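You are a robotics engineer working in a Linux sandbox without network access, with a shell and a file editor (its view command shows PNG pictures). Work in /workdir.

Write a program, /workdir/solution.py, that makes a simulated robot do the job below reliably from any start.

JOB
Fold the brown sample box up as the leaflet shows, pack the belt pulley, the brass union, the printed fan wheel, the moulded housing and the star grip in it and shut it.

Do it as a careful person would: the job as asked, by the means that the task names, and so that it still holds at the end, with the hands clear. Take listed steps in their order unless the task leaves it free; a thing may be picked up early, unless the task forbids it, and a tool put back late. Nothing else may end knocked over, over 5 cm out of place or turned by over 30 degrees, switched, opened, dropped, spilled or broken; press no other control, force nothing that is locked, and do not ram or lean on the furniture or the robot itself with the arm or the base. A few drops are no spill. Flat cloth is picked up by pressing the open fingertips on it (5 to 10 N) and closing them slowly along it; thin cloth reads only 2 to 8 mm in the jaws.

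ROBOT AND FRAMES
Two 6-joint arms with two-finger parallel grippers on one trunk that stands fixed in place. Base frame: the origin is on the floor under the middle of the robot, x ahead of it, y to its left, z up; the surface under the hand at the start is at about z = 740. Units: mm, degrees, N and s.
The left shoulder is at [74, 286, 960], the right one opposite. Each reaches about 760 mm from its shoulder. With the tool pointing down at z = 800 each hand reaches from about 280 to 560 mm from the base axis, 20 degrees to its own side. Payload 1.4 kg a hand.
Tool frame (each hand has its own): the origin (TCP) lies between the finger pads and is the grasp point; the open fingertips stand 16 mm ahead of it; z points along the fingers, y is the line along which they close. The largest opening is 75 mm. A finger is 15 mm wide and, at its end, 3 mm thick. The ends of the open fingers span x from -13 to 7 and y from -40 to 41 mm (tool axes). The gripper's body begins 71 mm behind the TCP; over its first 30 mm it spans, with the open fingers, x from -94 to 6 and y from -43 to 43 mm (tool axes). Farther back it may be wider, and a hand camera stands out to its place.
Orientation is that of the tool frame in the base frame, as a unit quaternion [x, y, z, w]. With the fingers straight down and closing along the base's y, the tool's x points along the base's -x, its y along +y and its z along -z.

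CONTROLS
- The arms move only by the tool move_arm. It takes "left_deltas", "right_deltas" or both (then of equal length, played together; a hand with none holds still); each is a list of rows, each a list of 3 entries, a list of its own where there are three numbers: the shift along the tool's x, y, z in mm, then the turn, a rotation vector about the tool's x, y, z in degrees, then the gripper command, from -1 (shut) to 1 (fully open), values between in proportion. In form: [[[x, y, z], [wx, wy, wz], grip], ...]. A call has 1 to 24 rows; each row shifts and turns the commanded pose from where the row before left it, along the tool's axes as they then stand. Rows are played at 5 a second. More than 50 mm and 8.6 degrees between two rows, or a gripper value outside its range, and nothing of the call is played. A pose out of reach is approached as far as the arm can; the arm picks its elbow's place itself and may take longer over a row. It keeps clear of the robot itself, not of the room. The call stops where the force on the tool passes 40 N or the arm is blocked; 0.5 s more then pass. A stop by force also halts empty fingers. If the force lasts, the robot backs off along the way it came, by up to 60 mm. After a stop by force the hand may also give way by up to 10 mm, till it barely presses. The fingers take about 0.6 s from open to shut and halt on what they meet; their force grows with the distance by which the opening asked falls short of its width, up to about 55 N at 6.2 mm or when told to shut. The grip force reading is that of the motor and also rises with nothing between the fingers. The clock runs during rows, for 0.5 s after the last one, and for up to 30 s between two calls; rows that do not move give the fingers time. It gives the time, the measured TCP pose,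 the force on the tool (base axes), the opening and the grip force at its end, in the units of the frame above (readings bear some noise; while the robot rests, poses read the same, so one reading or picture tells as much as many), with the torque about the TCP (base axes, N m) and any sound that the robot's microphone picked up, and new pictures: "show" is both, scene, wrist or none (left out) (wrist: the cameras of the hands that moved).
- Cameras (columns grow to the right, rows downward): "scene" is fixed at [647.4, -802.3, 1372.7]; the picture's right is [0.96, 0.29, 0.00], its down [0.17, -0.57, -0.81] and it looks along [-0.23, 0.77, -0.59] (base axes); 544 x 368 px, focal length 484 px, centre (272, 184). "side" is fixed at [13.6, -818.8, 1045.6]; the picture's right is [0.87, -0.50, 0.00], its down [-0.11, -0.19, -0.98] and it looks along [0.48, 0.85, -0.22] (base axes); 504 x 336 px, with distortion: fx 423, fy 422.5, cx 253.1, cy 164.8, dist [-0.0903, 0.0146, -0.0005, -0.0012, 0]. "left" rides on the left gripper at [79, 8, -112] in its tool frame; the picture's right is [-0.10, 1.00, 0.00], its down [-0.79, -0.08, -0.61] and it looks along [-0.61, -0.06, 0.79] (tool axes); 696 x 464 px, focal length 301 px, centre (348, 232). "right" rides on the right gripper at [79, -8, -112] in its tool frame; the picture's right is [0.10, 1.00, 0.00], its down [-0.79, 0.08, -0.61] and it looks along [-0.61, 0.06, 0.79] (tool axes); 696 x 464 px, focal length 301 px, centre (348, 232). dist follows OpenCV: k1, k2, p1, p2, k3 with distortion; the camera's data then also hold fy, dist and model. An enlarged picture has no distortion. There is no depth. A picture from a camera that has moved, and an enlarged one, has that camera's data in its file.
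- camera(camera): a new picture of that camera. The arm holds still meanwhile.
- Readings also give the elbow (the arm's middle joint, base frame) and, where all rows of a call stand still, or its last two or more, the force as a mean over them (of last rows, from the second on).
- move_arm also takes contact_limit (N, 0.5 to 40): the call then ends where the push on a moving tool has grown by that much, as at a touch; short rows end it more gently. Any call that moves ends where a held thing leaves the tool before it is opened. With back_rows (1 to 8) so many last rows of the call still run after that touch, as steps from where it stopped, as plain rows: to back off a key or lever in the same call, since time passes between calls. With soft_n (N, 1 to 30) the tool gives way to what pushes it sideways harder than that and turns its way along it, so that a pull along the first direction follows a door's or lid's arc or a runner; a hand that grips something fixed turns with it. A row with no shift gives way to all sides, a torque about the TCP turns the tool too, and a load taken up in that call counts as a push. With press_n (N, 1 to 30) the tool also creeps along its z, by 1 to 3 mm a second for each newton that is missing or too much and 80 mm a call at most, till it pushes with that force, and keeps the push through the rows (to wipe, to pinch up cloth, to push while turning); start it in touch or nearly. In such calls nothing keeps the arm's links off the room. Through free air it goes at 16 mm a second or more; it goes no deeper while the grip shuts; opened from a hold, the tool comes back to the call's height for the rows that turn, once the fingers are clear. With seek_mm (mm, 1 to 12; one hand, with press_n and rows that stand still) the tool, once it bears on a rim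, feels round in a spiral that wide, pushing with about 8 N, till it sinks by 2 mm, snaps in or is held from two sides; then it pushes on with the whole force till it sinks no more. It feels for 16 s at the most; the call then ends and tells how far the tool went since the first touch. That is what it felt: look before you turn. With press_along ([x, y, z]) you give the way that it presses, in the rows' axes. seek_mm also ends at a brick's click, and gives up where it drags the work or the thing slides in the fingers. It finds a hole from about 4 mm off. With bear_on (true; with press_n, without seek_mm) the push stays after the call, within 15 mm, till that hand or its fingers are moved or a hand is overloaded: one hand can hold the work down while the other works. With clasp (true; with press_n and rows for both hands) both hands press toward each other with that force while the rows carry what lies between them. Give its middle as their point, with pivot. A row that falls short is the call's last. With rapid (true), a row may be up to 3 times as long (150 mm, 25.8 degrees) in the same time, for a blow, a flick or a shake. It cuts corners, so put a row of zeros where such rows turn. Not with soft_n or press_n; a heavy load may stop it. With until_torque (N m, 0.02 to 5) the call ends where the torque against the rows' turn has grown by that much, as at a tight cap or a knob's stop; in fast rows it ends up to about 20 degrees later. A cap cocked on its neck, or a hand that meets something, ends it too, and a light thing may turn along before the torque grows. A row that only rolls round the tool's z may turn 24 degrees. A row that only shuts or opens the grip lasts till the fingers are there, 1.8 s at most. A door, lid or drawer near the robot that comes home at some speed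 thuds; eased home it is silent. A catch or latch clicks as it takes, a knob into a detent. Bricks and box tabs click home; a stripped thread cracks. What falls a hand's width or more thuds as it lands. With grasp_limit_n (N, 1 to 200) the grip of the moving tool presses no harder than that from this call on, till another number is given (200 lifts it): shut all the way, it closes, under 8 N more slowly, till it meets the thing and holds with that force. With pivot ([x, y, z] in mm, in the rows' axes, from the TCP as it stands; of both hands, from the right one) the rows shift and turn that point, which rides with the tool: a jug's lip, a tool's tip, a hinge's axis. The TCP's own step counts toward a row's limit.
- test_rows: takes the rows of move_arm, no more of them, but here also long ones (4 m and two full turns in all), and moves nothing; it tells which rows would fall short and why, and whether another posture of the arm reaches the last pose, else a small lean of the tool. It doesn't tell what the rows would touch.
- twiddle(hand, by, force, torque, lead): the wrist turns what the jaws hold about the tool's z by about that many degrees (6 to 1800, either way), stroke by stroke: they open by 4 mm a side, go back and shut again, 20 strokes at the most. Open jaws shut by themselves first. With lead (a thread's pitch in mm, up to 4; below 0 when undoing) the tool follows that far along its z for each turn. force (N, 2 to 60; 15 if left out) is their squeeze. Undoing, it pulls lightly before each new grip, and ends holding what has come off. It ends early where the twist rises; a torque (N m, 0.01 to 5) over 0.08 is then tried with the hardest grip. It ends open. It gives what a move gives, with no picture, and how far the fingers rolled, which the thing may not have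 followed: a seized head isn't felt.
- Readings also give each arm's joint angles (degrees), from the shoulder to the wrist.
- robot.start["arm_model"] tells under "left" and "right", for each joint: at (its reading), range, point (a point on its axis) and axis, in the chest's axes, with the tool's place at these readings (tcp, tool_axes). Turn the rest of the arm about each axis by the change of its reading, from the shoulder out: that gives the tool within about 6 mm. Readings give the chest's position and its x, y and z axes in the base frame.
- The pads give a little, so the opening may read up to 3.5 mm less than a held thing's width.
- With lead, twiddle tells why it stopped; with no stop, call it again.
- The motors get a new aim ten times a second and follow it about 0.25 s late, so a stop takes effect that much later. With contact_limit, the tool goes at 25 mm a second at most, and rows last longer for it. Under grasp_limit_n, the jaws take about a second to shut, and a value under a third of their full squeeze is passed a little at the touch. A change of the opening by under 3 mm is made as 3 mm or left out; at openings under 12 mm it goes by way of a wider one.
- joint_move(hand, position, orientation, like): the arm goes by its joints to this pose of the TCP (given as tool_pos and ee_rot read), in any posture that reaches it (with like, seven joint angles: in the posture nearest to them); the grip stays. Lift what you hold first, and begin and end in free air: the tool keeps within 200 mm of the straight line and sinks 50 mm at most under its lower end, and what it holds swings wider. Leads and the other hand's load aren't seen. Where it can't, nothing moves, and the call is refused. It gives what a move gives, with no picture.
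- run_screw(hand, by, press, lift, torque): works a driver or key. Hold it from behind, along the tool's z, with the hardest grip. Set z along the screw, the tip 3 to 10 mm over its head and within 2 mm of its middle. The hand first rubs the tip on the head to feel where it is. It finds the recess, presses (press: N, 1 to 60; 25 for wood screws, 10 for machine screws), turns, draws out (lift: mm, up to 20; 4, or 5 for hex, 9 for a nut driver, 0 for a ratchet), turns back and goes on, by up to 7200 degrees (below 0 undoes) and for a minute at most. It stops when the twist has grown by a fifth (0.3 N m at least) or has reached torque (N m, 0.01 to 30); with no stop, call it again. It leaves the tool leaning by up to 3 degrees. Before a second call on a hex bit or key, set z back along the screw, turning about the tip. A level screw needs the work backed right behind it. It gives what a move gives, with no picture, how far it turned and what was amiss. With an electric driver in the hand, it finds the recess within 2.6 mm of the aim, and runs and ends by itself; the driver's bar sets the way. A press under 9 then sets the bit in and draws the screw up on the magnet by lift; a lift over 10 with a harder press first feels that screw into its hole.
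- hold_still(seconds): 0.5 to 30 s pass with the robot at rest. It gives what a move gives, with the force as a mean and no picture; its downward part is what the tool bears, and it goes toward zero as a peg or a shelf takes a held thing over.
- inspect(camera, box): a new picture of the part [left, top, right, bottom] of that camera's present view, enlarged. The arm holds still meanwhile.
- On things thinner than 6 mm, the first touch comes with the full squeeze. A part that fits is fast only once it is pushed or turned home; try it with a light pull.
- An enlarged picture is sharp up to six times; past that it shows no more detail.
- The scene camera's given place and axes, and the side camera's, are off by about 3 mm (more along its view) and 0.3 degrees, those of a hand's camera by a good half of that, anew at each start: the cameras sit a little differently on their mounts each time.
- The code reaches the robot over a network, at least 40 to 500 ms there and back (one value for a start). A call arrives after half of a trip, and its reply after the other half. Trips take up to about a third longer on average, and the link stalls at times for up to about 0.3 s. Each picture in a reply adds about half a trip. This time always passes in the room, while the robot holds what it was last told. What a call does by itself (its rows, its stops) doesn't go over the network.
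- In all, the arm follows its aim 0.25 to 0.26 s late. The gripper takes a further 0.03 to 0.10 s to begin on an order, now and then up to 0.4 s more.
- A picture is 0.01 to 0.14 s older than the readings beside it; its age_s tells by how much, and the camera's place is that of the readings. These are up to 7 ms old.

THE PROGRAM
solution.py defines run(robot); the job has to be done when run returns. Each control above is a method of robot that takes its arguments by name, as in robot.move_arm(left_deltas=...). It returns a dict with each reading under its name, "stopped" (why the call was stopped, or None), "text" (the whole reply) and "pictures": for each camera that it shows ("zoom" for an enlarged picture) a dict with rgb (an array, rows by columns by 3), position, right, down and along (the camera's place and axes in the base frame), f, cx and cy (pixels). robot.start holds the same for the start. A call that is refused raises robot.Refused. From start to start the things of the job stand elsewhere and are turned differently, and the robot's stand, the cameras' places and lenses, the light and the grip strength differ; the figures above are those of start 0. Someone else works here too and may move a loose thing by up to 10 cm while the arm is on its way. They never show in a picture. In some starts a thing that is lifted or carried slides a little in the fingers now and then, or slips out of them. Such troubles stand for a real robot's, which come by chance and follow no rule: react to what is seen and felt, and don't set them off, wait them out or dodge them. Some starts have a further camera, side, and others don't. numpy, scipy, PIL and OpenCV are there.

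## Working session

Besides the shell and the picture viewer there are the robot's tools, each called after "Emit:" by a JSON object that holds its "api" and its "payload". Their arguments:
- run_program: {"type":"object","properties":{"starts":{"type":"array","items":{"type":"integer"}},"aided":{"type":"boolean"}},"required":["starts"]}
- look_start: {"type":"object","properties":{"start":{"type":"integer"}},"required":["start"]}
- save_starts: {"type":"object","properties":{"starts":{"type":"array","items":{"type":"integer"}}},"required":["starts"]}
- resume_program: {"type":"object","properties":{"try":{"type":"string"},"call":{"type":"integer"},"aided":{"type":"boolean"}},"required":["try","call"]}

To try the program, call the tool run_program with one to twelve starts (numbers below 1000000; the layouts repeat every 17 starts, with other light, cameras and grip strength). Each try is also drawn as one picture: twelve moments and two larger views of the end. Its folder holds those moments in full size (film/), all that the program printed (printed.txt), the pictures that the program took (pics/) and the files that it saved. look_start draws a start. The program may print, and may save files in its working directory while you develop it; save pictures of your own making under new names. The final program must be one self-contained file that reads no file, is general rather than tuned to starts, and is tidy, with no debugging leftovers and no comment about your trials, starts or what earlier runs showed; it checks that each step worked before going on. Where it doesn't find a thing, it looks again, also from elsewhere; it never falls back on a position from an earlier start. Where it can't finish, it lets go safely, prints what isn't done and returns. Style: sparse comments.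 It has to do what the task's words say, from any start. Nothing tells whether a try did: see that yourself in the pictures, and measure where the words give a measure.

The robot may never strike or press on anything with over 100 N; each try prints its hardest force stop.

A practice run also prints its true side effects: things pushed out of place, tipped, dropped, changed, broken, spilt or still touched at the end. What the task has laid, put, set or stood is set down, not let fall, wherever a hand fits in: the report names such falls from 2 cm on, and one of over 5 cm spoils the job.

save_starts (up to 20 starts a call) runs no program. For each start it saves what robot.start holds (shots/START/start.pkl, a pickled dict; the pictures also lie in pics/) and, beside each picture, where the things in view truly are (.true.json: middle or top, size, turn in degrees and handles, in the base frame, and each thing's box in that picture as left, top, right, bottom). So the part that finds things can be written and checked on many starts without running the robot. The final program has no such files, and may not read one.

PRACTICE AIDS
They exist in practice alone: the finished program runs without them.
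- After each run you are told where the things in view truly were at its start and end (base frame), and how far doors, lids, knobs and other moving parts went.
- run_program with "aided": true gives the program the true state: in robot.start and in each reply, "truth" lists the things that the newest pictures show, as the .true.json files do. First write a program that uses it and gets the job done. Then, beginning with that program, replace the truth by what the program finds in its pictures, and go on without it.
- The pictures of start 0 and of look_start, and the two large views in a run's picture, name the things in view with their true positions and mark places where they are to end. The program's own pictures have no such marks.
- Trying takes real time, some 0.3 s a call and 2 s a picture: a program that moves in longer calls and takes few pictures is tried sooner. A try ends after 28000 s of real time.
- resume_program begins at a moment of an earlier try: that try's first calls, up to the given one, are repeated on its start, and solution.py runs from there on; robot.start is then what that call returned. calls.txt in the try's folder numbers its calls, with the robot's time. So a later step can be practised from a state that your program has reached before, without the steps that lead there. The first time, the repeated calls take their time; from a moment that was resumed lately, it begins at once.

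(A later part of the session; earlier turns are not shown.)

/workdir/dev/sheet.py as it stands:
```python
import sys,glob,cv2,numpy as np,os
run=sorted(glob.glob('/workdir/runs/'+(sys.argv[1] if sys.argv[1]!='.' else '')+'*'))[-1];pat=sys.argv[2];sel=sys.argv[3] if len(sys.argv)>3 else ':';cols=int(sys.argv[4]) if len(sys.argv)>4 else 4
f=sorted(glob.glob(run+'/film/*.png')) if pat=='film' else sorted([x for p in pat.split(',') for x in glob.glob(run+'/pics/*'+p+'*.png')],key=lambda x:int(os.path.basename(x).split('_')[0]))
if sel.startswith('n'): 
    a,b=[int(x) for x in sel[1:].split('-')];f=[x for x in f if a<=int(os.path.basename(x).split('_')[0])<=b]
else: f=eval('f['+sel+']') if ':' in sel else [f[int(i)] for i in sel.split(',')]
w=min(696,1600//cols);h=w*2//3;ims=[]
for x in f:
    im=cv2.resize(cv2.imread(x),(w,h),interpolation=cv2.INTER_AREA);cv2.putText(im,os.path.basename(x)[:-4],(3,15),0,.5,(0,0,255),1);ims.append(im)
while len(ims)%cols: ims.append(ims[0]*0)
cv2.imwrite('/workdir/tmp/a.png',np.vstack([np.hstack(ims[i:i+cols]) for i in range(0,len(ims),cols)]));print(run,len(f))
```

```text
truly, at the end (base frame, mm): brown sample box middle [364.0, 3.0, 741.0], turned -91.0 degrees; belt pulley middle [392.0, 30.0, 751.0], turned 93.0 degrees; brown sample box inside top [366.0, 3.0, 743.0], turned -91.0 degrees; brass union middle [340.0, 56.0, 752.0], turned -90.0 degrees; printed fan wheel middle [340.0, 8.0, 752.0], turned 15.0 degrees; moulded housing middle [393.0, -24.0, 751.0], turned 89.0 degrees; star grip middle [339.0, -49.0, 752.0], turned 73.0 degrees; brown sample box left lid wing middle [370.0, 86.0, 769.0], turned to 103.0 degrees (shut 90.0, open 0.0); brown sample box right lid wing middle [367.0, -82.0, 768.0], turned to 98.1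 degrees (shut 90.0, open 0.0); brown sample box left side middle [365.0, 94.0, 764.0], turned to 90.8 degrees (shut 90.0, open 0.0); brown sample box right side middle [363.0, -89.0, 764.0], turned to 90.2 degrees (shut 90.0, open 0.0); brown sample box right back ear middle [429.0, -64.0, 764.0], turned to 89.4 degrees (shut 90.0, open 0.0); brown sample box left back ear middle [431.0, 68.0, 764.0], turned to 89.4 degrees (shut 90.0, open 0.0); brown sample box lid middle [371.0, 3.0, 785.0], turned to 93.9 degrees (shut 90.0, open 0.0); brown sample box left front ear middle [299.0, 66.0, 764.0], turned to 89.6 degrees (shut 90.0, open 0.0); brown sample box right front ear middle [297.0, -59.0, 764.0], turned to 89.6 degrees (shut 90.0, open 0.0)
truly, parts that move: brown sample box back wall turns from 90 (shut) to 0 (open) degrees: -0 at the start, -0.6 to 38.8 on the way, 27.6 at the end; brown sample box left back ear turns from 90 (shut) to 0 (open) degrees: 0 at the start, -1.9 to 171.9 on the way, 89.4 at the end; brown sample box lid turns from 90 (shut) to 0 (open) degrees: -0 at the start, -1.9 to 94 on the way, 93.9 at the end; brown sample box left lid wing turns from 90 (shut) to 0 (open) degrees: 0 at the start, 0 to 172 on the way, 103 at the end; brown sample box left side turns from 90 (shut) to 0 (open) degrees: 0 at the start, -0.1 to 135.3 on the way, 90.8 at the end; brown sample box right back ear turns from 90 (shut) to 0 (open) degrees: 0 at the start, -1.7 to 171.7 on the way, 89.4 at the end; brown sample box right side turns from 90 (shut) to 0 (open) degrees: 0 at the start, -0.1 to 135.2 on the way, 90.2 at the end; brown sample box right lid wing turns from 90 (shut) to 0 (open) degrees: 0 at the start, 0 to 172 on the way, 98.1 at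 the end

start 7: the program ran to its end; ended at 602 s after 213 calls; force stops 0; side effects: return box right dust is still touched; picture: runs/069_start7/film.png
truly, at the start (base frame, mm): brown sample box middle [347.0, -33.0, 741.0], turned -110.0 degrees; belt pulley middle [299.0, 173.0, 748.0], turned -94.0 degrees; brown sample box inside top [348.0, -34.0, 743.0], turned -110.0 degrees; brass union middle [406.0, 222.0, 749.0], turned 9.0 degrees; printed fan wheel middle [250.0, -296.0, 749.0], turned -75.0 degrees; moulded housing middle [396.0, -290.0, 748.0], turned 62.0 degrees; star grip middle [314.0, -336.0, 749.0], turned -97.0 degrees; brown sample box left front ear middle [296.0, 106.0, 741.0], turned to -0.0 degrees (shut 90.0, open 0.0); brown sample box left side middle [385.0, 74.0, 741.0], turned to 0.0 degrees (shut 90.0, open 0.0); brown sample box front wall middle [260.0, -2.0, 741.0], turned to -0.0 degrees (shut 90.0, open 0.0); brown sample box right side middle [308.0, -141.0, 741.0], turned to 0.0 degrees (shut 90.0, open 0.0); brown sample box right back ear middle [394.0, -172.0, 741.0], turned to 0.0 degrees (shut 90.0, open 0.0); brown sample box wall top middle [236.0, 6.0, 741.0], turned to -0.0 degrees (shut 90.0, open 0.0); brown sample box inner wall middle [212.0, 15.0, 741.0], turned to 0.0 degrees (shut 90.0, open 0.0); brown sample box right front ear middle [219.0, -109.0, 741.0], turned to -0.0 degrees (shut 90.0, open 0.0); brown sample box left back ear middle [471.0, 43.0, 741.0], turned to 0.0 degrees (shut 90.0, open 0.0)
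truly, at the end (base frame, mm): brown sample box middle [334.0, 0.0, 742.0], turned -90.0 degrees; belt pulley middle [299.0, 238.0, 748.0], turned -96.0 degrees; brown sample box inside top [336.0, 0.0, 744.0], turned -90.0 degrees; brass union middle [406.0, 222.0, 749.0], turned 9.0 degrees; printed fan wheel middle [250.0, -296.0, 749.0], turned -75.0 degrees; moulded housing middle [396.0, -290.0, 748.0], turned 62.0 degrees; star grip middle [314.0, -336.0, 749.0], turned -97.0 degrees; brown sample box right lid wing middle [487.0, -97.0, 819.0], turned to 48.1 degrees (shut 90.0, open 0.0); brown sample box left lid wing middle [484.0, 88.0, 820.0], turned to 89.2 degrees (shut 90.0, open 0.0); brown sample box lid middle [492.0, 1.0, 806.0], turned to 0.0 degrees (shut 90.0, open 0.0); brown sample box right back ear middle [401.0, -66.0, 765.0], turned to 89.0 degrees (shut 90.0, open 0.0); brown sample box left back ear middle [400.0, 66.0, 764.0], turned to 89.0 degrees (shut 90.0, open 0.0); brown sample box lid flap middle [541.0, 1.0, 861.0], turned to 64.6 degrees (shut 90.0, open 0.0); brown sample box back wall middle [422.0, 0.0, 756.0], turned to 35.5 degrees (shut 90.0, open 0.0); brown sample box right side middle [334.0, -91.0, 766.0], turned to 90.6 degrees (shut 90.0, open 0.0); brown sample box left side middle [334.0, 91.0, 764.0], turned to 89.9 degrees (shut 90.0, open 0.0)
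truly, parts that move: brown sample box left front ear turns from 90 (shut) to 0 (open) degrees: -0 at the start, -2.6 to 119 on the way, 89.6 at the end; brown sample box left side turns from 90 (shut) to 0 (open) degrees: 0 at the start, -0.1 to 135.7 on the way, 89.9 at the end; brown sample box front wall turns from 90 (shut) to 0 (open) degrees: -0 at the start, -0.1 to 90.7 on the way, 89.4 at the end; brown sample box right side turns from 90 (shut) to 0 (open) degrees: 0 at the start, 0 to 135.2 on the way, 90.6 at the end; brown sample box right back ear turns from 90 (shut) to 0 (open) degrees: 0 at the start, -1.7 to 171 on the way, 89 at the end; brown sample box wall top turns from 90 (shut) to 0 (open) degrees: -0 at the start, -0 to 96.6 on the way, 85.8 at the end; brown sample box inner wall turns from 90 (shut) to 0 (open) degrees: 0 at the start, 0 to 104.6 on the way, 93.2 at the end; brown sample box right front ear turns from 90 (shut) to 0 (open) degrees: -0 at the start, -1.7 to 112.7 on the way, 89.6 at the end

start 11: the program ran to its end; ended at 810 s after 245 calls; force stops 0; side effects: none; picture: runs/069_start11/film.png
truly, at the start (base frame, mm): brown sample box middle [468.0, -31.0, 741.0], turned -125.0 degrees; belt pulley middle [357.0, 247.0, 748.0], turned -105.0 degrees; brown sample box inside top [470.0, -32.0, 743.0], turned -125.0 degrees; brass union middle [495.0, 242.0, 749.0], turned 10.0 degrees; printed fan wheel middle [347.0, -205.0, 749.0], turned -81.0 degrees; moulded housing middle [489.0, -260.0, 748.0], turned 79.0 degrees; star grip middle [414.0, -308.0, 749.0], turned -80.0 degrees; brown sample box right front ear middle [326.0, -72.0, 741.0], turned to -0.0 degrees (shut 90.0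, open 0.0); brown sample box right side middle [404.0, -125.0, 741.0], turned to 0.0 degrees (shut 90.0, open 0.0); brown sample box front wall middle [393.0, 21.0, 741.0], turned to -0.0 degrees (shut 90.0, open 0.0); brown sample box right back ear middle [479.0, -177.0, 741.0], turned to 0.0 degrees (shut 90.0, open 0.0); brown sample box wall top middle [372.0, 35.0, 741.0], turned to -0.0 degrees (shut 90.0, open 0.0); brown sample box inner wall middle [351.0, 50.0, 741.0], turned to 0.0 degrees (shut 90.0, open 0.0); brown sample box back wall middle [544.0, -83.0, 741.0], turned to -0.0 degrees (shut 90.0, open 0.0); brown sample box left front ear middle [455.0, 116.0, 741.0], turned to -0.0 degrees (shut 90.0, open 0.0); brown sample box right lid wing middle [559.0, -220.0, 741.0], turned to 0.0 degrees (shut 90.0, open 0.0)
truly, at the end (base frame, mm): brown sample box middle [356.0, -2.0, 741.0], turned -90.0 degrees; brown sample box inside top [358.0, -2.0, 743.0], turned -90.0 degrees; brass union middle [381.0, 26.0, 752.0], turned -150.0 degrees; printed fan wheel middle [332.0, -56.0, 752.0], turned 72.0 degrees; moulded housing middle [384.0, -30.0, 751.0], turned -90.0 degrees; star grip middle [333.0, -4.0, 752.0], turned -35.0 degrees; brown sample box left lid wing middle [360.0, 81.0, 770.0], turned to 102.9 degrees (shut 90.0, open 0.0); brown sample box right lid wing middle [360.0, -86.0, 769.0], turned to 99.1 degrees (shut 90.0, open 0.0); brown sample box left side middle [356.0, 89.0, 764.0], turned to 90.0 degrees (shut 90.0, open 0.0); brown sample box right side middle [356.0, -93.0, 764.0], turned to 90.6 degrees (shut 90.0, open 0.0); brown sample box right back ear middle [422.0, -68.0, 764.0], turned to 89.4 degrees (shut 90.0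, open 0.0); brown sample box left back ear middle [422.0, 64.0, 764.0], turned to 89.4 degrees (shut 90.0, open 0.0); brown sample box lid middle [363.0, -2.0, 786.0], turned to 93.0 degrees (shut 90.0, open 0.0); brown sample box left front ear middle [290.0, 61.0, 764.0], turned to 89.6 degrees (shut 90.0, open 0.0); brown sample box right front ear middle [290.0, -65.0, 764.0], turned to 89.6 degrees (shut 90.0, open 0.0); brown sample box back wall middle [426.0, -2.0, 764.0], turned to 87.3 degrees (shut 90.0, open 0.0)
truly, parts that move: brown sample box right front ear turns from 90 (shut) to 0 (open) degrees: -0 at the start, -3 to 113.5 on the way, 89.6 at the end; brown sample box right side turns from 90 (shut) to 0 (open) degrees: 0 at the start, -0.1 to 135.9 on the way, 90.6 at the end; brown sample box front wall turns from 90 (shut) to 0 (open) degrees: -0 at the start, -0.1 to 90.7 on the way, 89.4 at the end; brown sample box right back ear turns from 90 (shut) to 0 (open) degrees: 0 at the start, -3 to 172 on the way, 89.4 at the end; brown sample box wall top turns from 90 (shut) to 0 (open) degrees: -0 at the start, -0.1 to 97.3 on the way, 86 at the end; brown sample box inner wall turns from 90 (shut) to 0 (open) degrees: 0 at the start, 0 to 109 on the way, 93 at the end; brown sample box back wall turns from 90 (shut) to 0 (open) degrees: -0 at the start, -0.7 to 87.3 on the way, 87.3 at the end; brown sample box left front ear turns from 90 (shut) to 0 (open) degrees: -0 at the start, -1.7 to 116.4 on the way, 89.6 at the end

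start 13: the program ran to its end; ended at 722 s after 226 calls; force stops 0; side effects: none; picture: runs/069_start13/film.png
truly, at the start (base frame, mm): brown sample box middle [404.0, -59.0, 741.0], turned -89.0 degrees; belt pulley middle [320.0, 217.0, 748.0], turned -58.0 degrees; brown sample box inside top [406.0, -59.0, 743.0], turned -89.0 degrees; brass union middle [452.0, 261.0, 749.0], turned -21.0 degrees; printed fan wheel middle [285.0, -249.0, 749.0], turned -98.0 degrees; moulded housing middle [430.0, -262.0, 748.0], turned 105.0 degrees; star grip middle [356.0, -331.0, 749.0], turned -88.0 degrees; brown sample box right front ear middle [313.0, -175.0, 741.0], turned to -0.0 degrees (shut 90.0, open 0.0); brown sample box right side middle [407.0, -173.0, 741.0], turned to 0.0 degrees (shut 90.0, open 0.0); brown sample box left front ear middle [307.0, 53.0, 741.0], turned to -0.0 degrees (shut 90.0, open 0.0); brown sample box front wall middle [312.0, -61.0, 741.0], turned to -0.0 degrees (shut 90.0, open 0.0); brown sample box wall top middle [286.0, -62.0, 741.0], turned to -0.0 degrees (shut 90.0, open 0.0); brown sample box inner wall middle [261.0, -62.0, 741.0], turned to 0.0 degrees (shut 90.0, open 0.0); brown sample box right back ear middle [498.0, -170.0, 741.0], turned to 0.0 degrees (shut 90.0, open 0.0); brown sample box left side middle [401.0, 55.0, 741.0], turned to 0.0 degrees (shut 90.0, open 0.0); brown sample box back wall middle [496.0, -56.0, 741.0], turned to -0.0 degrees (shut 90.0, open 0.0)
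truly, at the end (base frame, mm): brown sample box middle [337.0, -9.0, 741.0], turned -89.0 degrees; belt pulley middle [310.0, 40.0, 751.0], turned -176.0 degrees; brown sample box inside top [338.0, -8.0, 743.0], turned -89.0 degrees; brass union middle [363.0, 19.0, 752.0], turned 151.0 degrees; printed fan wheel middle [315.0, -62.0, 752.0], turned 75.0 degrees; moulded housing middle [315.0, -12.0, 751.0], turned -89.0 degrees; star grip middle [369.0, -34.0, 752.0], turned -33.0 degrees; brown sample box left lid wing middle [340.0, 75.0, 770.0], turned to 103.0 degrees (shut 90.0, open 0.0); brown sample box right lid wing middle [342.0, -93.0, 769.0], turned to 98.3 degrees (shut 90.0, open 0.0); brown sample box left side middle [336.0, 83.0, 764.0], turned to 89.7 degrees (shut 90.0, open 0.0); brown sample box right side middle [338.0, -100.0, 764.0], turned to 91.1 degrees (shut 90.0, open 0.0); brown sample box right back ear middle [403.0, -74.0, 763.0], turned to 89.4 degrees (shut 90.0, open 0.0); brown sample box left back ear middle [402.0, 58.0, 764.0], turned to 89.4 degrees (shut 90.0, open 0.0); brown sample box lid middle [344.0, -8.0, 786.0], turned to 93.1 degrees (shut 90.0, open 0.0); brown sample box left front ear middle [270.0, 54.0, 764.0], turned to 89.6 degrees (shut 90.0, open 0.0); brown sample box right front ear middle [271.0, -72.0, 763.0], turned to 89.6 degrees (shut 90.0, open 0.0)
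truly, parts that move: brown sample box right front ear turns from 90 (shut) to 0 (open) degrees: -0 at the start, -3 to 113.8 on the way, 89.6 at the end; brown sample box right side turns from 90 (shut) to 0 (open) degrees: 0 at the start, -0.1 to 136 on the way, 91.1 at the end; brown sample box left front ear turns from 90 (shut) to 0 (open) degrees: -0 at the start, -2.4 to 117.6 on the way, 89.6 at the end; brown sample box front wall turns from 90 (shut) to 0 (open) degrees: -0 at the start, -0.1 to 90.7 on the way, 89.4 at the end; brown sample box wall top turns from 90 (shut) to 0 (open) degrees: -0 at the start, -0 to 96 on the way, 84.9 at the end; brown sample box inner wall turns from 90 (shut) to 0 (open) degrees: 0 at the start, 0 to 108 on the way, 94.1 at the end; brown sample box right back ear turns from 90 (shut) to 0 (open) degrees: 0 at the start, -3 to 172 on the way, 89.4 at the end; brown sample box left side turns from 90 (shut) to 0 (open) degrees: 0 at the start, -0.1 to 135.6 on the way, 89.7 at the end

start 14: the program ran to its end; ended at 855 s after 254 calls; force stops 0; side effects: none; picture: runs/069_start14/film.png
truly, at the start (base frame, mm): brown sample box middle [506.0, -98.0, 741.0], turned -122.0 degrees; belt pulley middle [379.0, 165.0, 748.0], turned -119.0 degrees; brown sample box inside top [507.0, -99.0, 743.0], turned -122.0 degrees; brass union middle [477.0, 191.0, 749.0], turned 0.0 degrees; printed fan wheel middle [402.0, -300.0, 749.0], turned -63.0 degrees; moulded housing middle [479.0, -280.0, 748.0], turned 83.0 degrees; star grip middle [463.0, -336.0, 749.0], turned -94.0 degrees; brown sample box right side middle [445.0, -195.0, 741.0], turned to 0.0 degrees (shut 90.0, open 0.0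); brown sample box right back ear middle [522.0, -243.0, 741.0], turned to 0.0 degrees (shut 90.0, open 0.0); brown sample box right front ear middle [365.0, -144.0, 741.0], turned to -0.0 degrees (shut 90.0, open 0.0); brown sample box right lid wing middle [603.0, -283.0, 741.0], turned to 0.0 degrees (shut 90.0, open 0.0); brown sample box back wall middle [583.0, -147.0, 741.0], turned to -0.0 degrees (shut 90.0, open 0.0); brown sample box front wall middle [428.0, -49.0, 741.0], turned to -0.0 degrees (shut 90.0, open 0.0); brown sample box wall top middle [406.0, -35.0, 741.0], turned to -0.0 degrees (shut 90.0, open 0.0); brown sample box inner wall middle [385.0, -22.0, 741.0], turned to 0.0 degrees (shut 90.0, open 0.0); brown sample box lid middle [656.0, -194.0, 741.0], turned to 0.0 degrees (shut 90.0, open 0.0)
truly, at the end (base frame, mm): brown sample box middle [343.0, -1.0, 741.0], turned -91.0 degrees; belt pulley middle [319.0, 50.0, 751.0], turned 111.0 degrees; brown sample box inside top [344.0, -2.0, 743.0], turned -91.0 degrees; brass union middle [370.0, 24.0, 752.0], turned -92.0 degrees; printed fan wheel middle [315.0, -60.0, 752.0], turned 83.0 degrees; moulded housing middle [368.0, -32.0, 751.0], turned -92.0 degrees; star grip middle [319.0, -4.0, 752.0], turned 109.0 degrees; brown sample box right lid wing middle [345.0, -86.0, 769.0], turned to 98.8 degrees (shut 90.0, open 0.0); brown sample box left lid wing middle [349.0, 82.0, 770.0], turned to 103.0 degrees (shut 90.0, open 0.0); brown sample box left side middle [345.0, 90.0, 764.0], turned to 89.2 degrees (shut 90.0, open 0.0); brown sample box right side middle [340.0, -93.0, 764.0], turned to 90.2 degrees (shut 90.0, open 0.0); brown sample box right back ear middle [407.0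, -69.0, 764.0], turned to 89.4 degrees (shut 90.0, open 0.0); brown sample box left back ear middle [410.0, 63.0, 764.0], turned to 89.3 degrees (shut 90.0, open 0.0); brown sample box lid middle [350.0, -2.0, 786.0], turned to 93.0 degrees (shut 90.0, open 0.0); brown sample box right front ear middle [275.0, -63.0, 764.0], turned to 89.6 degrees (shut 90.0, open 0.0); brown sample box left front ear middle [278.0, 63.0, 764.0], turned to 89.6 degrees (shut 90.0, open 0.0)
truly, parts that move: brown sample box right side turns from 90 (shut) to 0 (open) degrees: 0 at the start, -0.1 to 135.8 on the way, 90.2 at the end; brown sample box right back ear turns from 90 (shut) to 0 (open) degrees: 0 at the start, -2.6 to 171.3 on the way, 89.4 at the end; brown sample box right front ear turns from 90 (shut) to 0 (open) degrees: -0 at the start, -2.7 to 112.8 on the way, 89.6 at the end; brown sample box right lid wing turns from 90 (shut) to 0 (open) degrees: 0 at the start, 0 to 172 on the way, 98.8 at the end; brown sample box back wall turns from 90 (shut) to 0 (open) degrees: -0 at the start, -0.8 to 38.9 on the way, 30.3 at the end; brown sample box front wall turns from 90 (shut) to 0 (open) degrees: -0 at the start, -0.1 to 90.7 on the way, 89.4 at the end; brown sample box wall top turns from 90 (shut) to 0 (open) degrees: -0 at the start, -0.2 to 96.7 on the way, 86.2 at the end; brown sample box inner wall turns from 90 (shut) to 0 (open) degrees: 0 at the start, 0 to 107.7 on the way, 92.8 at the end

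start 16: the program ran to its end; ended at 761 s after 243 calls; force stops 0; side effects: none; picture: runs/069_start16/film.png
truly, at the start (base frame, mm): brown sample box middle [388.0, -45.0, 741.0], turned -73.0 degrees; belt pulley middle [374.0, 206.0, 748.0], turned -89.0 degrees; brown sample box inside top [389.0, -45.0, 743.0], turned -73.0 degrees; brass union middle [501.0, 222.0, 749.0], turned 7.0 degrees; printed fan wheel middle [400.0, -249.0, 749.0], turned -54.0 degrees; moulded housing middle [460.0, -258.0, 748.0], turned 77.0 degrees; star grip middle [440.0, -394.0, 749.0], turned -116.0 degrees; brown sample box right front ear middle [330.0, -182.0, 741.0], turned to -0.0 degrees (shut 90.0, open 0.0); brown sample box right side middle [420.0, -155.0, 741.0], turned to 0.0 degrees (shut 90.0, open 0.0); brown sample box wall top middle [275.0, -79.0, 741.0], turned to -0.0 degrees (shut 90.0, open 0.0); brown sample box inner wall middle [251.0, -86.0, 741.0], turned to -0.0 degrees (shut 90.0, open 0.0); brown sample box front wall middle [300.0, -72.0, 741.0], turned to -0.0 degrees (shut 90.0, open 0.0); brown sample box right back ear middle [508.0, -129.0, 741.0], turned to 0.0 degrees (shut 90.0, open 0.0); brown sample box back wall middle [476.0, -19.0, 741.0], turned to -0.0 degrees (shut 90.0, open 0.0); brown sample box left front ear middle [265.0, 37.0, 741.0], turned to -0.0 degrees (shut 90.0, open 0.0); brown sample box left side middle [355.0, 64.0, 741.0], turned to 0.0 degrees (shut 90.0, open 0.0)
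truly, at the end (base frame, mm): brown sample box middle [348.0, -2.0, 741.0], turned -91.0 degrees; belt pulley middle [325.0, 47.0, 751.0], turned 158.0 degrees; brown sample box inside top [349.0, -2.0, 743.0], turned -91.0 degrees; brass union middle [377.0, 25.0, 752.0], turned -153.0 degrees; printed fan wheel middle [374.0, -25.0, 752.0], turned 0.0 degrees; moulded housing middle [324.0, -4.0, 751.0], turned -91.0 degrees; star grip middle [321.0, -54.0, 752.0], turned 72.0 degrees; brown sample box left lid wing middle [354.0, 81.0, 769.0], turned to 103.2 degrees (shut 90.0, open 0.0); brown sample box right lid wing middle [351.0, -86.0, 769.0], turned to 98.8 degrees (shut 90.0, open 0.0); brown sample box left side middle [349.0, 89.0, 764.0], turned to 91.4 degrees (shut 90.0, open 0.0); brown sample box right side middle [346.0, -93.0, 764.0], turned to 90.3 degrees (shut 90.0, open 0.0); brown sample box left back ear middle [415.0, 63.0, 763.0], turned to 89.4 degrees (shut 90.0, open 0.0); brown sample box right back ear middle [412.0, -69.0, 764.0], turned to 89.4 degrees (shut 90.0, open 0.0); brown sample box lid middle [355.0, -2.0, 786.0], turned to 93.3 degrees (shut 90.0, open 0.0); brown sample box right front ear middle [281.0, -63.0, 764.0], turned to 89.6 degrees (shut 90.0, open 0.0); brown sample box left front ear middle [283.0, 62.0, 763.0], turned to 89.6 degrees (shut 90.0, open 0.0)
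truly, parts that move: brown sample box right front ear turns from 90 (shut) to 0 (open) degrees: -0 at the start, -2.7 to 112.7 on the way, 89.6 at the end; brown sample box right side turns from 90 (shut) to 0 (open) degrees: 0 at the start, -0.1 to 135.8 on the way, 90.3 at the end; brown sample box wall top turns from 90 (shut) to 0 (open) degrees: -0 at the start, -0.1 to 96.6 on the way, 84.2 at the end; brown sample box inner wall turns from 90 (shut) to 0 (open) degrees: -0 at the start, -0 to 108.2 on the way, 94.8 at the end; brown sample box front wall turns from 90 (shut) to 0 (open) degrees: -0 at the start, -0.1 to 90.7 on the way, 89.4 at the end; brown sample box right back ear turns from 90 (shut) to 0 (open) degrees: 0 at the start, -2.7 to 171.8 on the way, 89.4 at the end; brown sample box back wall turns from 90 (shut) to 0 (open) degrees: -0 at the start, -0.7 to 38.3 on the way, 28.1 at the end; brown sample box left front ear turns from 90 (shut) to 0 (open) degrees: -0 at the start, -3 to 117.9 on the way, 89.6 at the end

start 31: the program ran to its end; ended at 907 s after 271 calls; force stops 0; side effects: none; picture: runs/069_start31/film.png
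truly, at the start (base frame, mm): brown sample box middle [506.0, -98.0, 741.0], turned -122.0 degrees; belt pulley middle [379.0, 165.0, 748.0], turned -119.0 degrees; brown sample box inside top [507.0, -99.0, 743.0], turned -122.0 degrees; brass union middle [477.0, 191.0, 749.0], turned 0.0 degrees; printed fan wheel middle [402.0, -300.0, 749.0], turned -63.0 degrees; moulded housing middle [479.0, -280.0, 748.0], turned 83.0 degrees; star grip middle [463.0, -336.0, 749.0], turned -94.0 degrees; brown sample box inner wall middle [385.0, -22.0, 741.0], turned to 0.0 degrees (shut 90.0, open 0.0); brown sample box wall top middle [406.0, -35.0, 741.0], turned to -0.0 degrees (shut 90.0, open 0.0); brown sample box front wall middle [428.0, -49.0, 741.0], turned to -0.0 degrees (shut 90.0, open 0.0); brown sample box right front ear middle [365.0, -144.0, 741.0], turned to -0.0 degrees (shut 90.0, open 0.0); brown sample box left front ear middle [487.0, 48.0, 741.0], turned to -0.0 degrees (shut 90.0, open 0.0); brown sample box right side middle [445.0, -195.0, 741.0], turned to 0.0 degrees (shut 90.0, open 0.0); brown sample box left side middle [567.0, -2.0, 741.0], turned to 0.0 degrees (shut 90.0, open 0.0); brown sample box back wall middle [583.0, -147.0, 741.0], turned to -0.0 degrees (shut 90.0, open 0.0); brown sample box right back ear middle [522.0, -243.0, 741.0], turned to 0.0 degrees (shut 90.0, open 0.0)
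truly, at the end (base frame, mm): brown sample box middle [337.0, -4.0, 741.0], turned -88.0 degrees; belt pulley middle [307.0, 41.0, 751.0], turned 116.0 degrees; brown sample box inside top [339.0, -4.0, 743.0], turned -88.0 degrees; brass union middle [360.0, 17.0, 752.0], turned -87.0 degrees; printed fan wheel middle [365.0, -25.0, 752.0], turned 79.0 degrees; moulded housing middle [314.0, -57.0, 751.0], turned -88.0 degrees; star grip middle [314.0, -5.0, 752.0], turned -36.0 degrees; brown sample box left lid wing middle [338.0, 79.0, 770.0], turned to 103.0 degrees (shut 90.0, open 0.0); brown sample box right lid wing middle [345.0, -88.0, 769.0], turned to 99.3 degrees (shut 90.0, open 0.0); brown sample box left side middle [333.0, 88.0, 764.0], turned to 89.5 degrees (shut 90.0, open 0.0); brown sample box right side middle [341.0, -95.0, 764.0], turned to 90.9 degrees (shut 90.0, open 0.0); brown sample box right back ear middle [406.0, -67.0, 764.0], turned to 89.4 degrees (shut 90.0, open 0.0); brown sample box left back ear middle [400.0, 65.0, 764.0], turned to 89.4 degrees (shut 90.0, open 0.0); brown sample box lid middle [344.0, -4.0, 786.0], turned to 93.1 degrees (shut 90.0, open 0.0); brown sample box left front ear middle [269.0, 56.0, 764.0], turned to 89.6 degrees (shut 90.0, open 0.0); brown sample box right front ear middle [274.0, -69.0, 764.0], turned to 89.6 degrees (shut 90.0, open 0.0)
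truly, parts that move: brown sample box inner wall turns from 90 (shut) to 0 (open) degrees: 0 at the start, 0 to 109 on the way, 93.8 at the end; brown sample box wall top turns from 90 (shut) to 0 (open) degrees: -0 at the start, -0.1 to 96.2 on the way, 85.3 at the end; brown sample box front wall turns from 90 (shut) to 0 (open) degrees: -0 at the start, -0.1 to 90.7 on the way, 89.4 at the end; brown sample box right front ear turns from 90 (shut) to 0 (open) degrees: -0 at the start, -3.8 to 112.7 on the way, 89.6 at the end; brown sample box left front ear turns from 90 (shut) to 0 (open) degrees: -0 at the start, -1.8 to 116.5 on the way, 89.6 at the end; brown sample box right side turns from 90 (shut) to 0 (open) degrees: 0 at the start, -0.1 to 136.4 on the way, 90.9 at the end; brown sample box left side turns from 90 (shut) to 0 (open) degrees: 0 at the start, -0.1 to 135.3 on the way, 89.5 at the end; brown sample box back wall turns from 90 (shut) to 0 (open) degrees: -0 at the start, -0.7 to 40.1 on the way, 30.3 at the end
```

```bash
cd /workdir && cp -r src tmp/src_bak4; dev/sum 069 120 6; for s in 0 7; do echo == $s; grep -v "CLASH.*box" runs/069_start$s/log.txt | sed -n '/# tuck/,$p' | cut -c1-150 | head -30; done
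```

```text
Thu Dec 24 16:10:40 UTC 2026
== 069_start0 # wings 174 493 | FAILED 229 the card is not between the fingers ['fold_wings', 'holds_c
FAILED 205 the card has sprung back ['check']
213 recovered 346 7 1 90 85 94 33 1 64 91 87 88 82 90 86 88 47 | dB 0 -3 -0 0 |
FAILED 217 the card is not between the fingers ['fold_wings', 'holds_card', 'check']
225 recovered 341 3 2 90 85 94 33 1 64 91 87 88 88 89 86 88 44 | dB -1 -3 -1 0 |
FAILED 229 the card is not between the fingers ['fold_wings', 'holds_card', 'check']
== 069_start1 # shut 237 774 | 254 seen 87 92 | dB -6 1 0 0 | (30.4) 92.9
  refold tuck 462 66 65.8
== 069_start11 # shut 228 746 | 245 seen 88 91 | dB 13 -3 -1 0 | 87.3 93.0
== 069_start13 # shut 209 662 | 226 seen 88 91 | dB 4 -2 0 0 | (28.7) 93.1
== 069_start14 # shut 236 790 | 254 seen 88 90 | dB 1 -2 0 0 | (30.3) 93.0
== 069_start16 # shut 225 699 | 243 seen 88 91 | dB 5 -5 -0 0 | (28.1) 93.3
== 069_start2 # shut 230 669 | 247 seen 88 91 | dB 4 -2 0 0 | (27.7) 93.0
STOP 120 stopped in row 3 (left hand): the held thing left the tool; the commanded pose is now the measured one
== 069_start3 # shut 237 741 | 254 seen 88 90 | dB 3 -0 0 0 | (28.4) 94.3
== 069_start31 # shut 253 841 | 271 seen 88 91 | dB 2 -1 -0 0 | (30.3) 93.1
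STOP 137 stopped in row 6 (left hand): the held thing left the tool; the commanded pose is now the measured one
  refold top 881 85 87.9
== 069_start4 # shut 215 734 | 233 seen 88 91 | dB -3 5 0 0 | (28.9) 93.3
== 069_start5 # shut 235 698 | 253 seen 88 91 | dB 18 3 -0 0 | (27.6) 93.9
  refold tuck 497 69 65.5
== 069_start7 # wings 158 473 | FAILED 213 the card is not between the fingers ['fold_wings', 'holds_c
FAILED 189 the card has sprung back ['check']
197 recovered 346 -3 0 89 85 94 34 2 66 91 87 87 82 90 86 90 51 | dB -6 9 1 0 |
FAILED 201 the card is not between the fingers ['fold_wings', 'holds_card', 'check']
209 recovered 345 -3 -0 89 85 94 34 1 66 91 86 88 85 90 86 89 49 | dB -7 9 1 0 |
FAILED 213 the card is not between the fingers ['fold_wings', 'holds_card', 'check']
== 0
# tuck 167 468
169 lifted | 133 -58 184 | F -3 1 0 w 24 | dB -1 -5 -1 0 | 0.1 (-0.3) 3.6
170 pinched | 132 -58 185 | F 2 1 0 w 2 | dB -1 -5 -1 1 | 9.4 (-0.3) 4.6
171 turned | 174 -58 122 | F 0 1 -1 w 2 | dB -1 -5 -1 0 | 126.3 (-0.3) 3.2
174 seen 67 | dB 1 -3 -0 0 | 64.4
# wings 174 493
177 pinched | 156 104 84 | F -2 -2 1 w 2 | dB 3 -1 -0 0 | 36.5 35.4 37.6 1.4 64.4
178 rocked | 189 90 22 | F 9 -4 -1 w 2 | dB 13 -3 -1 33 | 79.4 78.5 33.3 -0.5 64.2
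179 open | 188 97 25 | F -4 -1 1 w 13 | dB 13 -6 -0 33 | 58.9 81.3 33.2 -0.0 64.2
183 lead 1 1 1 | 188 58 22 | F 2 -4 -4 w 22 | dB 13 -5 -0 33 | 137.6 79.5 33.2 0.0 64.2
184 flat | 189 51 10 | F 1 -2 -13 w 21 | dB 13 -5 -0 33 | 172.0 79.4 33.2 0.0 64.2
185 open | 177 -96 20 | F 1 2 5 w 14 | dB 12 -5 -0 33 | 172.0 67.8 33.2 0.0 64.1
189 lead 12 -18 9 | 182 -58 9 | F 4 0 -1 w 22 | dB 12 -5 -0 33 | 172.0 52.5 33.3 0.1 64.1
194 lead 14 -20 7 | 184 -57 8 | F 4 1 -1 w 22 | dB 12 -5 -0 33 | 172.0 51.6 33.3 0.1 64.1
199 lead 16 -20 7 | 183 -51 8 | F 3 1 -1 w 22 | dB 12 -5 -0 33 | 172.0 49.8 33.3 0.1 64.1
201 flat | 178 -53 8 | F -2 2 -13 w 22 | dB 12 -5 -0 33 | 172.0 49.4 33.3 0.0 64.1
203 rocked back | 149 90 94 | F -2 1 0 w 2 | dB -1 -4 -0 0 | 79.7 49.4 33.4 4.8 64.0
204 rest | dB -1 -4 -0 0 | 83.8 49.4 34.0 -0.4 64.0
205 seen 82 48 | dB 1 -4 0 0 | 83.8 49.4
FAILED 205 the card has sprung back ['check']
213 recovered 346 7 1 90 85 94 33 1 64 91 87 88 82 90 86 88 47 | dB 0 -3 -0 0 |
217 pinched | 162 100 78 | F -1 -0 1 w 0 | dB -3 -7 -0 0 | 87.5 47.0 32.9 0.2 64.0
FAILED 217 the card is not between the fingers ['fold_wings', 'holds_card', 'check']
225 recovered 341 3 2 90 85 94 33 1 64 91 87 88 88 89 86 88 44 | dB -1 -3 -1 0 |
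229 pinched | 162 100 76 | F -3 -0 1 w 0 | dB -7 -10 1 0 | 88.2 45.0 32.6 -0.2 63.9
FAILED 229 the card is not between the fingers ['fold_wings', 'holds_card', 'check']
== 7
# tuck 151 448
153 lifted | 131 -55 182 | F -1 0 1 w 24 | dB -7 8 0 1 | 0.1 (-0.3) 3.4
154 pinched | 131 -55 184 | F 2 1 1 w 2 | dB -7 8 0 1 | 9.5 (-0.3) 5.0
155 turned | 175 -55 124 | F 2 1 -5 w 2 | dB -7 8 0 1 | 127.4 (-0.3) 3.3
158 seen 69 | dB -6 10 1 0 | 65.1
# wings 158 473
161 pinched | 156 104 84 | F -2 -1 1 w 2 | dB -4 11 1 0 | 37.0 34.8 38.0 0.9 65.0
162 rocked | 194 89 23 | F 7 -5 -2 w 2 | dB 10 12 -0 33 | 79.6 79.5 34.3 -1.2 64.8
163 open | 189 96 25 | F 0 -2 1 w 14 | dB 9 8 1 34 | 59.4 82.4 34.3 0.1 64.8
167 lead -3 -0 4 | 189 59 22 | F -0 -5 -3 w 22 | dB 9 9 1 34 | 136.0 80.4 34.3 0.0 64.8
168 flat | 189 53 13 | F 1 -3 -14 w 22 | dB 9 9 1 34 | 172.0 80.4 34.3 0.0 64.8
169 open | 177 -96 17 | F -4 -1 2 w 14 | dB 9 9 1 34 | 172.0 68.4 34.2 0.1 64.8
173 lead 14 -20 12 | 183 -56 11 | F 13 5 -2 w 22 | dB 9 9 1 34 | 172.0 56.7 34.2 0.1 64.8
178 lead 15 -20 13 | 183 -56 7 | F 2 1 -1 w 21 | dB 9 9 1 34 | 172.0 55.6 34.2 0.1 64.8
183 lead 16 -20 11 | 183 -51 8 | F 9 2 -3 w 22 | dB 9 9 1 34 | 172.0 53.6 34.2 0.1 64.8
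185 flat | 181 -52 7 | F 1 2 -13 w 22 | dB 9 9 1 34 | 172.0 53.6 34.2 0.1 64.7
187 rocked back | 147 91 93 | F 3 -1 0 w 2 | dB -5 7 1 0 | 80.0 53.6 35.0 4.5 64.7
188 rest | dB -5 7 1 0 | 83.8 53.6 35.3 -0.3 64.7
189 seen 87 52 | dB -5 9 1 0 | 83.8 53.6
FAILED 189 the card has sprung back ['check']
197 recovered 346 -3 0 89 85 94 34 2 66 91 87 87 82 90 86 90 51 | dB -6 9 1 0 |
201 pinched | 158 99 80 | F -1 -0 1 w 0 | dB -8 9 1 0 | 88.2 51.0 35.4 0.1 64.7
FAILED 201 the card is not between the fingers ['fold_wings', 'holds_card', 'check']
209 recovered 345 -3 -0 89 85 94 34 1 66 91 86 88 85 90 86 89 49 | dB -7 9 1 0 |
213 pinched | 158 98 80 | F -2 0 1 w 0 | dB -11 3 1 1 | 89.2 48.1 35.5 0.0 64.6
FAILED 213 the card is not between the fingers ['fold_wings', 'holds_card', 'check']
```

```bash
cd /workdir && for s in 1 2 3 4 5 11 13 14 16 31; do echo == $s; grep -v "CLASH.*box" runs/069_start$s/log.txt | sed -n '/# wings/,/# pack/p' | grep -E " (open|lead) " | cut -c1-110 ; done; dev/b from=069_start0:wings from=069_start7:wings until=wings "TRACE=['left wing','right wing']" TRIES=1
```

```text
== 1
177 open | 189 97 22 | F -3 -1 1 w 14 | dB 9 -2 1 35 | 60.9 80.6 34.4 0.1 65.6
181 lead -5 2 2 | 190 58 22 | F 2 -4 -4 w 23 | dB 9 -2 1 35 | 139.0 79.6 34.4 0.0 65.5
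183 open | 181 -99 20 | F -11 -2 5 w 14 | dB 9 -2 0 34 | 172.0 67.1 34.4 0.1 65.5
187 lead 17 4 11 | 183 -59 19 | F 0 2 -4 w 22 | dB 9 -2 1 34 | 172.0 146.4 34.3 0.1 65.5
== 2
167 open | 185 98 20 | F 6 -4 0 w 14 | dB 23 -3 -0 34 | 57.4 81.7 33.7 0.0 64.0
171 lead 10 -11 13 | 185 62 21 | F 2 -6 -3 w 23 | dB 23 -3 -0 34 | 133.9 80.4 33.7 0.0 64.0
173 open | 179 -94 17 | F 3 2 5 w 14 | dB 23 -3 -0 34 | 172.0 67.3 33.7 0.1 64.0
177 lead 20 9 15 | 182 -61 18 | F 3 6 -3 w 22 | dB 23 -3 -0 34 | 172.0 141.3 33.7 0.1 64.0
== 3
171 open | 190 97 24 | F -3 -1 0 w 14 | dB 19 -3 0 34 | 59.7 81.3 34.2 -0.0 65.9
175 lead -4 -6 5 | 190 59 19 | F -2 -3 -4 w 22 | dB 19 -2 0 34 | 146.6 79.6 34.2 0.0 65.9
177 open | 178 -93 15 | F -2 -0 2 w 15 | dB 19 -1 0 34 | 172.0 66.8 34.3 0.1 65.8
181 lead 20 14 18 | 181 -64 19 | F -4 4 -3 w 22 | dB 19 -2 0 34 | 172.0 134.4 34.3 0.1 65.8
== 4
155 open | 192 97 26 | F 6 -4 1 w 14 | dB 12 4 1 35 | 60.3 83.4 35.2 -0.1 66.5
159 lead -12 -16 7 | 192 64 20 | F -3 -5 -3 w 22 | dB 12 5 1 35 | 141.7 80.4 35.2 0.0 66.5
161 open | 179 -93 19 | F -12 -3 5 w 14 | dB 11 5 1 35 | 172.0 66.9 35.3 0.0 66.5
165 lead 20 2 11 | 181 -61 21 | F 6 5 -4 w 22 | dB 12 4 1 35 | 172.0 137.1 35.2 0.0 66.4
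== 5
172 open | 189 97 25 | F -5 0 1 w 14 | dB 30 1 1 34 | 62.6 81.1 34.0 -0.1 65.2
176 lead -6 -7 5 | 190 61 19 | F -2 -3 -3 w 22 | dB 30 2 1 34 | 140.5 79.0 33.9 -0.0 65.2
178 open | 181 -95 20 | F 1 0 2 w 14 | dB 30 2 1 34 | 172.0 67.2 34.0 0.0 65.2
182 lead 13 -0 4 | 186 -60 23 | F 5 5 -3 w 22 | dB 30 2 1 34 | 172.0 129.5 34.0 0.1 65.2
== 11
163 open | 190 97 25 | F -6 1 -0 w 14 | dB 30 -4 1 35 | 63.1 80.9 35.0 -0.3 65.9
167 lead -11 -3 2 | 191 60 22 | F -0 -5 -4 w 22 | dB 29 -4 1 35 | 135.1 79.4 35.0 0.0 65.9
169 open | 180 -94 18 | F -9 -1 4 w 14 | dB 29 -3 1 35 | 172.0 66.3 35.0 0.0 65.9
173 lead 20 1 9 | 182 -60 21 | F 1 3 -5 w 22 | dB 29 -4 1 35 | 172.0 135.9 35.0 0.0 65.9
== 13
147 open | 187 97 24 | F -2 0 1 w 14 | dB 18 -4 0 35 | 61.6 81.4 34.3 0.1 65.4
151 lead 4 -10 8 | 187 61 18 | F -1 -4 -3 w 22 | dB 18 -3 0 34 | 142.9 79.3 34.3 0.0 65.4
153 open | 181 -94 20 | F -10 -1 5 w 15 | dB 18 -3 0 34 | 172.0 67.8 34.2 0.0 65.3
157 lead 17 3 10 | 184 -61 21 | F 2 4 -4 w 22 | dB 18 -3 0 34 | 172.0 135.1 34.2 0.1 65.3
== 14
172 open | 189 98 24 | F -11 2 3 w 13 | dB 17 -3 0 35 | 60.5 81.3 34.8 -0.0 65.0
176 lead -2 -17 10 | 189 64 20 | F -1 -6 -3 w 23 | dB 17 -2 0 35 | 136.5 79.0 34.8 0.0 65.0
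178 open | 180 -96 22 | F -3 1 2 w 14 | dB 17 -2 -1 35 | 172.0 67.2 34.8 0.0 65.0
182 lead 14 -6 2 | 186 -57 22 | F 0 3 -4 w 22 | dB 17 -2 -1 35 | 172.0 140.7 34.8 0.1 65.0
== 16
162 open | 190 96 26 | F 11 -4 0 w 14 | dB 18 -5 -1 34 | 59.8 81.3 34.4 -0.1 64.6
166 lead -5 -1 -0 | 190 58 21 | F 1 -3 -4 w 22 | dB 18 -4 -1 34 | 140.7 79.2 34.4 0.0 64.6
168 open | 177 -95 19 | F -12 -1 4 w 14 | dB 18 -4 -1 35 | 172.0 67.6 34.5 0.0 64.6
172 lead 20 2 10 | 180 -60 19 | F 5 4 -4 w 22 | dB 18 -4 -1 35 | 172.0 146.0 34.4 0.1 64.6
== 31
190 open | 185 94 20 | F -2 -0 -0 w 13 | dB 17 -5 -0 35 | 58.6 81.3 34.8 -0.1 65.9
194 lead 8 -4 9 | 186 58 20 | F 2 -5 -4 w 22 | dB 17 -5 -0 35 | 139.2 80.1 34.7 0.0 65.8
196 open | 181 -96 17 | F -12 -3 5 w 14 | dB 17 -4 -0 35 | 172.0 67.8 34.8 0.1 65.8
200 lead 17 7 17 | 185 -59 20 | F -1 3 -3 w 22 | dB 17 -5 -0 35 | 172.0 146.3 34.8 0.1 65.8
resume 069_start0 call 174
resume 069_start7 call 158
```

Emit:
{"api": "resume_program", "payload": {"try": "069_start7", "call": 158, "aided": true}}

```text
start 7: the program ran to its end; ended at 528 s after 36 calls; force stops 0; side effects: none; picture: runs/070_start7/film.png
truly, at the start (base frame, mm): brown sample box middle [347.0, -33.0, 741.0], turned -110.0 degrees; belt pulley middle [299.0, 173.0, 748.0], turned -94.0 degrees; brown sample box inside top [348.0, -34.0, 743.0], turned -110.0 degrees; brass union middle [406.0, 222.0, 749.0], turned 9.0 degrees; printed fan wheel middle [250.0, -296.0, 749.0], turned -75.0 degrees; moulded housing middle [396.0, -290.0, 748.0], turned 62.0 degrees; star grip middle [314.0, -336.0, 749.0], turned -97.0 degrees; brown sample box left front ear middle [296.0, 106.0, 741.0], turned to -0.0 degrees (shut 90.0, open 0.0); brown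 sample box left side middle [385.0, 74.0, 741.0], turned to 0.0 degrees (shut 90.0, open 0.0); brown sample box front wall middle [260.0, -2.0, 741.0], turned to -0.0 degrees (shut 90.0, open 0.0); brown sample box right side middle [308.0, -141.0, 741.0], turned to 0.0 degrees (shut 90.0, open 0.0); brown sample box right back ear middle [394.0, -172.0, 741.0], turned to 0.0 degrees (shut 90.0, open 0.0); brown sample box wall top middle [236.0, 6.0, 741.0], turned to -0.0 degrees (shut 90.0, open 0.0); brown sample box inner wall middle [212.0, 15.0, 741.0], turned to 0.0 degrees (shut 90.0, open 0.0); brown sample box right front ear middle [219.0, -109.0, 741.0], turned to -0.0 degrees (shut 90.0, open 0.0); brown sample box left back ear middle [471.0, 43.0, 741.0], turned to 0.0 degrees (shut 90.0, open 0.0)
truly, at the end (base frame, mm): brown sample box middle [338.0, 9.0, 741.0], turned -89.0 degrees; belt pulley middle [299.0, 238.0, 748.0], turned -96.0 degrees; brown sample box inside top [339.0, 9.0, 743.0], turned -89.0 degrees; brass union middle [406.0, 222.0, 749.0], turned 9.0 degrees; printed fan wheel middle [250.0, -296.0, 749.0], turned -75.0 degrees; moulded housing middle [396.0, -290.0, 748.0], turned 62.0 degrees; star grip middle [314.0, -336.0, 749.0], turned -97.0 degrees; brown sample box left lid wing middle [488.0, 101.0, 819.0], turned to 83.8 degrees (shut 90.0, open 0.0); brown sample box right lid wing middle [491.0, -78.0, 819.0], turned to 80.0 degrees (shut 90.0, open 0.0); brown sample box left back ear middle [402.0, 76.0, 764.0], turned to 89.2 degrees (shut 90.0, open 0.0); brown sample box right back ear middle [405.0, -55.0, 764.0], turned to 89.2 degrees (shut 90.0, open 0.0); brown sample box lid middle [497.0, 12.0, 803.0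], turned to -0.3 degrees (shut 90.0, open 0.0); brown sample box lid flap middle [546.0, 13.0, 857.0], turned to 64.7 degrees (shut 90.0, open 0.0); brown sample box left side middle [336.0, 101.0, 764.0], turned to 90.0 degrees (shut 90.0, open 0.0); brown sample box right side middle [339.0, -82.0, 764.0], turned to 90.7 degrees (shut 90.0, open 0.0); brown sample box back wall middle [425.0, 11.0, 754.0], turned to 34.7 degrees (shut 90.0, open 0.0)
truly, parts that move: brown sample box left front ear turns from 90 (shut) to 0 (open) degrees: -0 at the start, -2.6 to 119 on the way, 89.6 at the end; brown sample box left side turns from 90 (shut) to 0 (open) degrees: 0 at the start, -0.1 to 135.7 on the way, 90 at the end; brown sample box front wall turns from 90 (shut) to 0 (open) degrees: -0 at the start, -0.1 to 90.7 on the way, 89.4 at the end; brown sample box right side turns from 90 (shut) to 0 (open) degrees: 0 at the start, 0 to 135.2 on the way, 90.7 at the end; brown sample box right back ear turns from 90 (shut) to 0 (open) degrees: 0 at the start, -1.7 to 171 on the way, 89.2 at the end; brown sample box wall top turns from 90 (shut) to 0 (open) degrees: -0 at the start, -0 to 96.6 on the way, 85.8 at the end; brown sample box inner wall turns from 90 (shut) to 0 (open) degrees: 0 at the start, 0 to 104.6 on the way, 93.2 at the end; brown sample box right front ear turns from 90 (shut) to 0 (open) degrees: -0 at the start, -1.7 to 112.7 on the way, 89.6 at the end
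```

```bash
cd /workdir && dev/lg | cut -c1-130 | grep -v "CLASH.*box"; python3 dev/sheet.py . zoom 8:16 4
```

```text
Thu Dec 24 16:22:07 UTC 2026
== runs/070_start7
# wings 158 473
162 pinched | 155 103 84 | F -1 -1 1 w 2 | dB -5 10 1 0 | 36.1 35.6 38.4 1.3 65.0
164 rocked | 193 88 23 | F 0 -1 -2 w 2 | dB 8 12 -0 34 | 79.6 79.5 34.8 -0.6 64.8
166 open | 187 95 25 | F -6 0 1 w 14 | dB 6 9 1 34 | 61.7 82.1 34.0 0.1 64.8
168 track 0 3 -4 | 188 89 31 | F 3 -7 -0 w 23 | dB 6 9 1 34 | 82.6 82.9
170 track 1 -2 6 | 187 85 23 | F -1 -6 -1 w 23 | dB 6 10 1 34 | 97.5 80.1
172 track 1 -4 4 | 187 78 21 | F 2 -6 -2 w 23 | dB 6 10 1 34 | 116.7 80.1
174 track 1 -3 5 | 187 69 15 | F 9 -9 -3 w 23 | dB 6 10 1 34 | 146.8 80.1
174 lead 2 -4 9 | 188 58 18 | F 9 -9 -3 w 23 | dB 6 10 1 34 | 146.8 80.1 34.1 0.0 64.8
176 flat | 188 55 13 | F 3 -3 -15 w 22 | dB 6 10 1 34 | 172.0 80.0 34.1 0.0 64.8
178 open | 176 -96 16 | F 2 2 3 w 14 | dB 6 9 1 34 | 172.0 68.5 34.1 0.1 64.8
180 track 9 -5 4 | 179 -88 24 | F -8 4 4 w 23 | dB 6 10 1 34 | 172.0 95.5
182 track 9 3 7 | 179 -86 21 | F 4 7 1 w 23 | dB 6 9 1 34 | 172.0 101.6
184 track 2 4 1 | 186 -78 24 | F 4 5 -2 w 23 | dB 6 9 1 34 | 172.0 118.2
186 track 1 2 2 | 187 -68 17 | F 1 3 -3 w 23 | dB 6 9 1 34 | 172.0 144.5
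186 lead 17 3 12 | 187 -57 21 | F 1 3 -3 w 23 | dB 6 9 1 34 | 172.0 144.5 34.1 0.1 64.8
188 flat | 188 -52 10 | F -3 1 -15 w 22 | dB 6 9 1 34 | 172.0 172.0 34.1 0.1 64.8
191 rocked back | 147 92 93 | F -0 0 -1 w 2 | dB -7 10 1 2 | 80.3 80.0 34.1 7.0 64.7
193 rest | dB -7 10 1 0 | 83.8 80.0 34.7 -0.3 64.7
194 seen 81 77 | dB -6 9 1 0 | 83.8 80.0
/workdir/runs/070_start7 8
```

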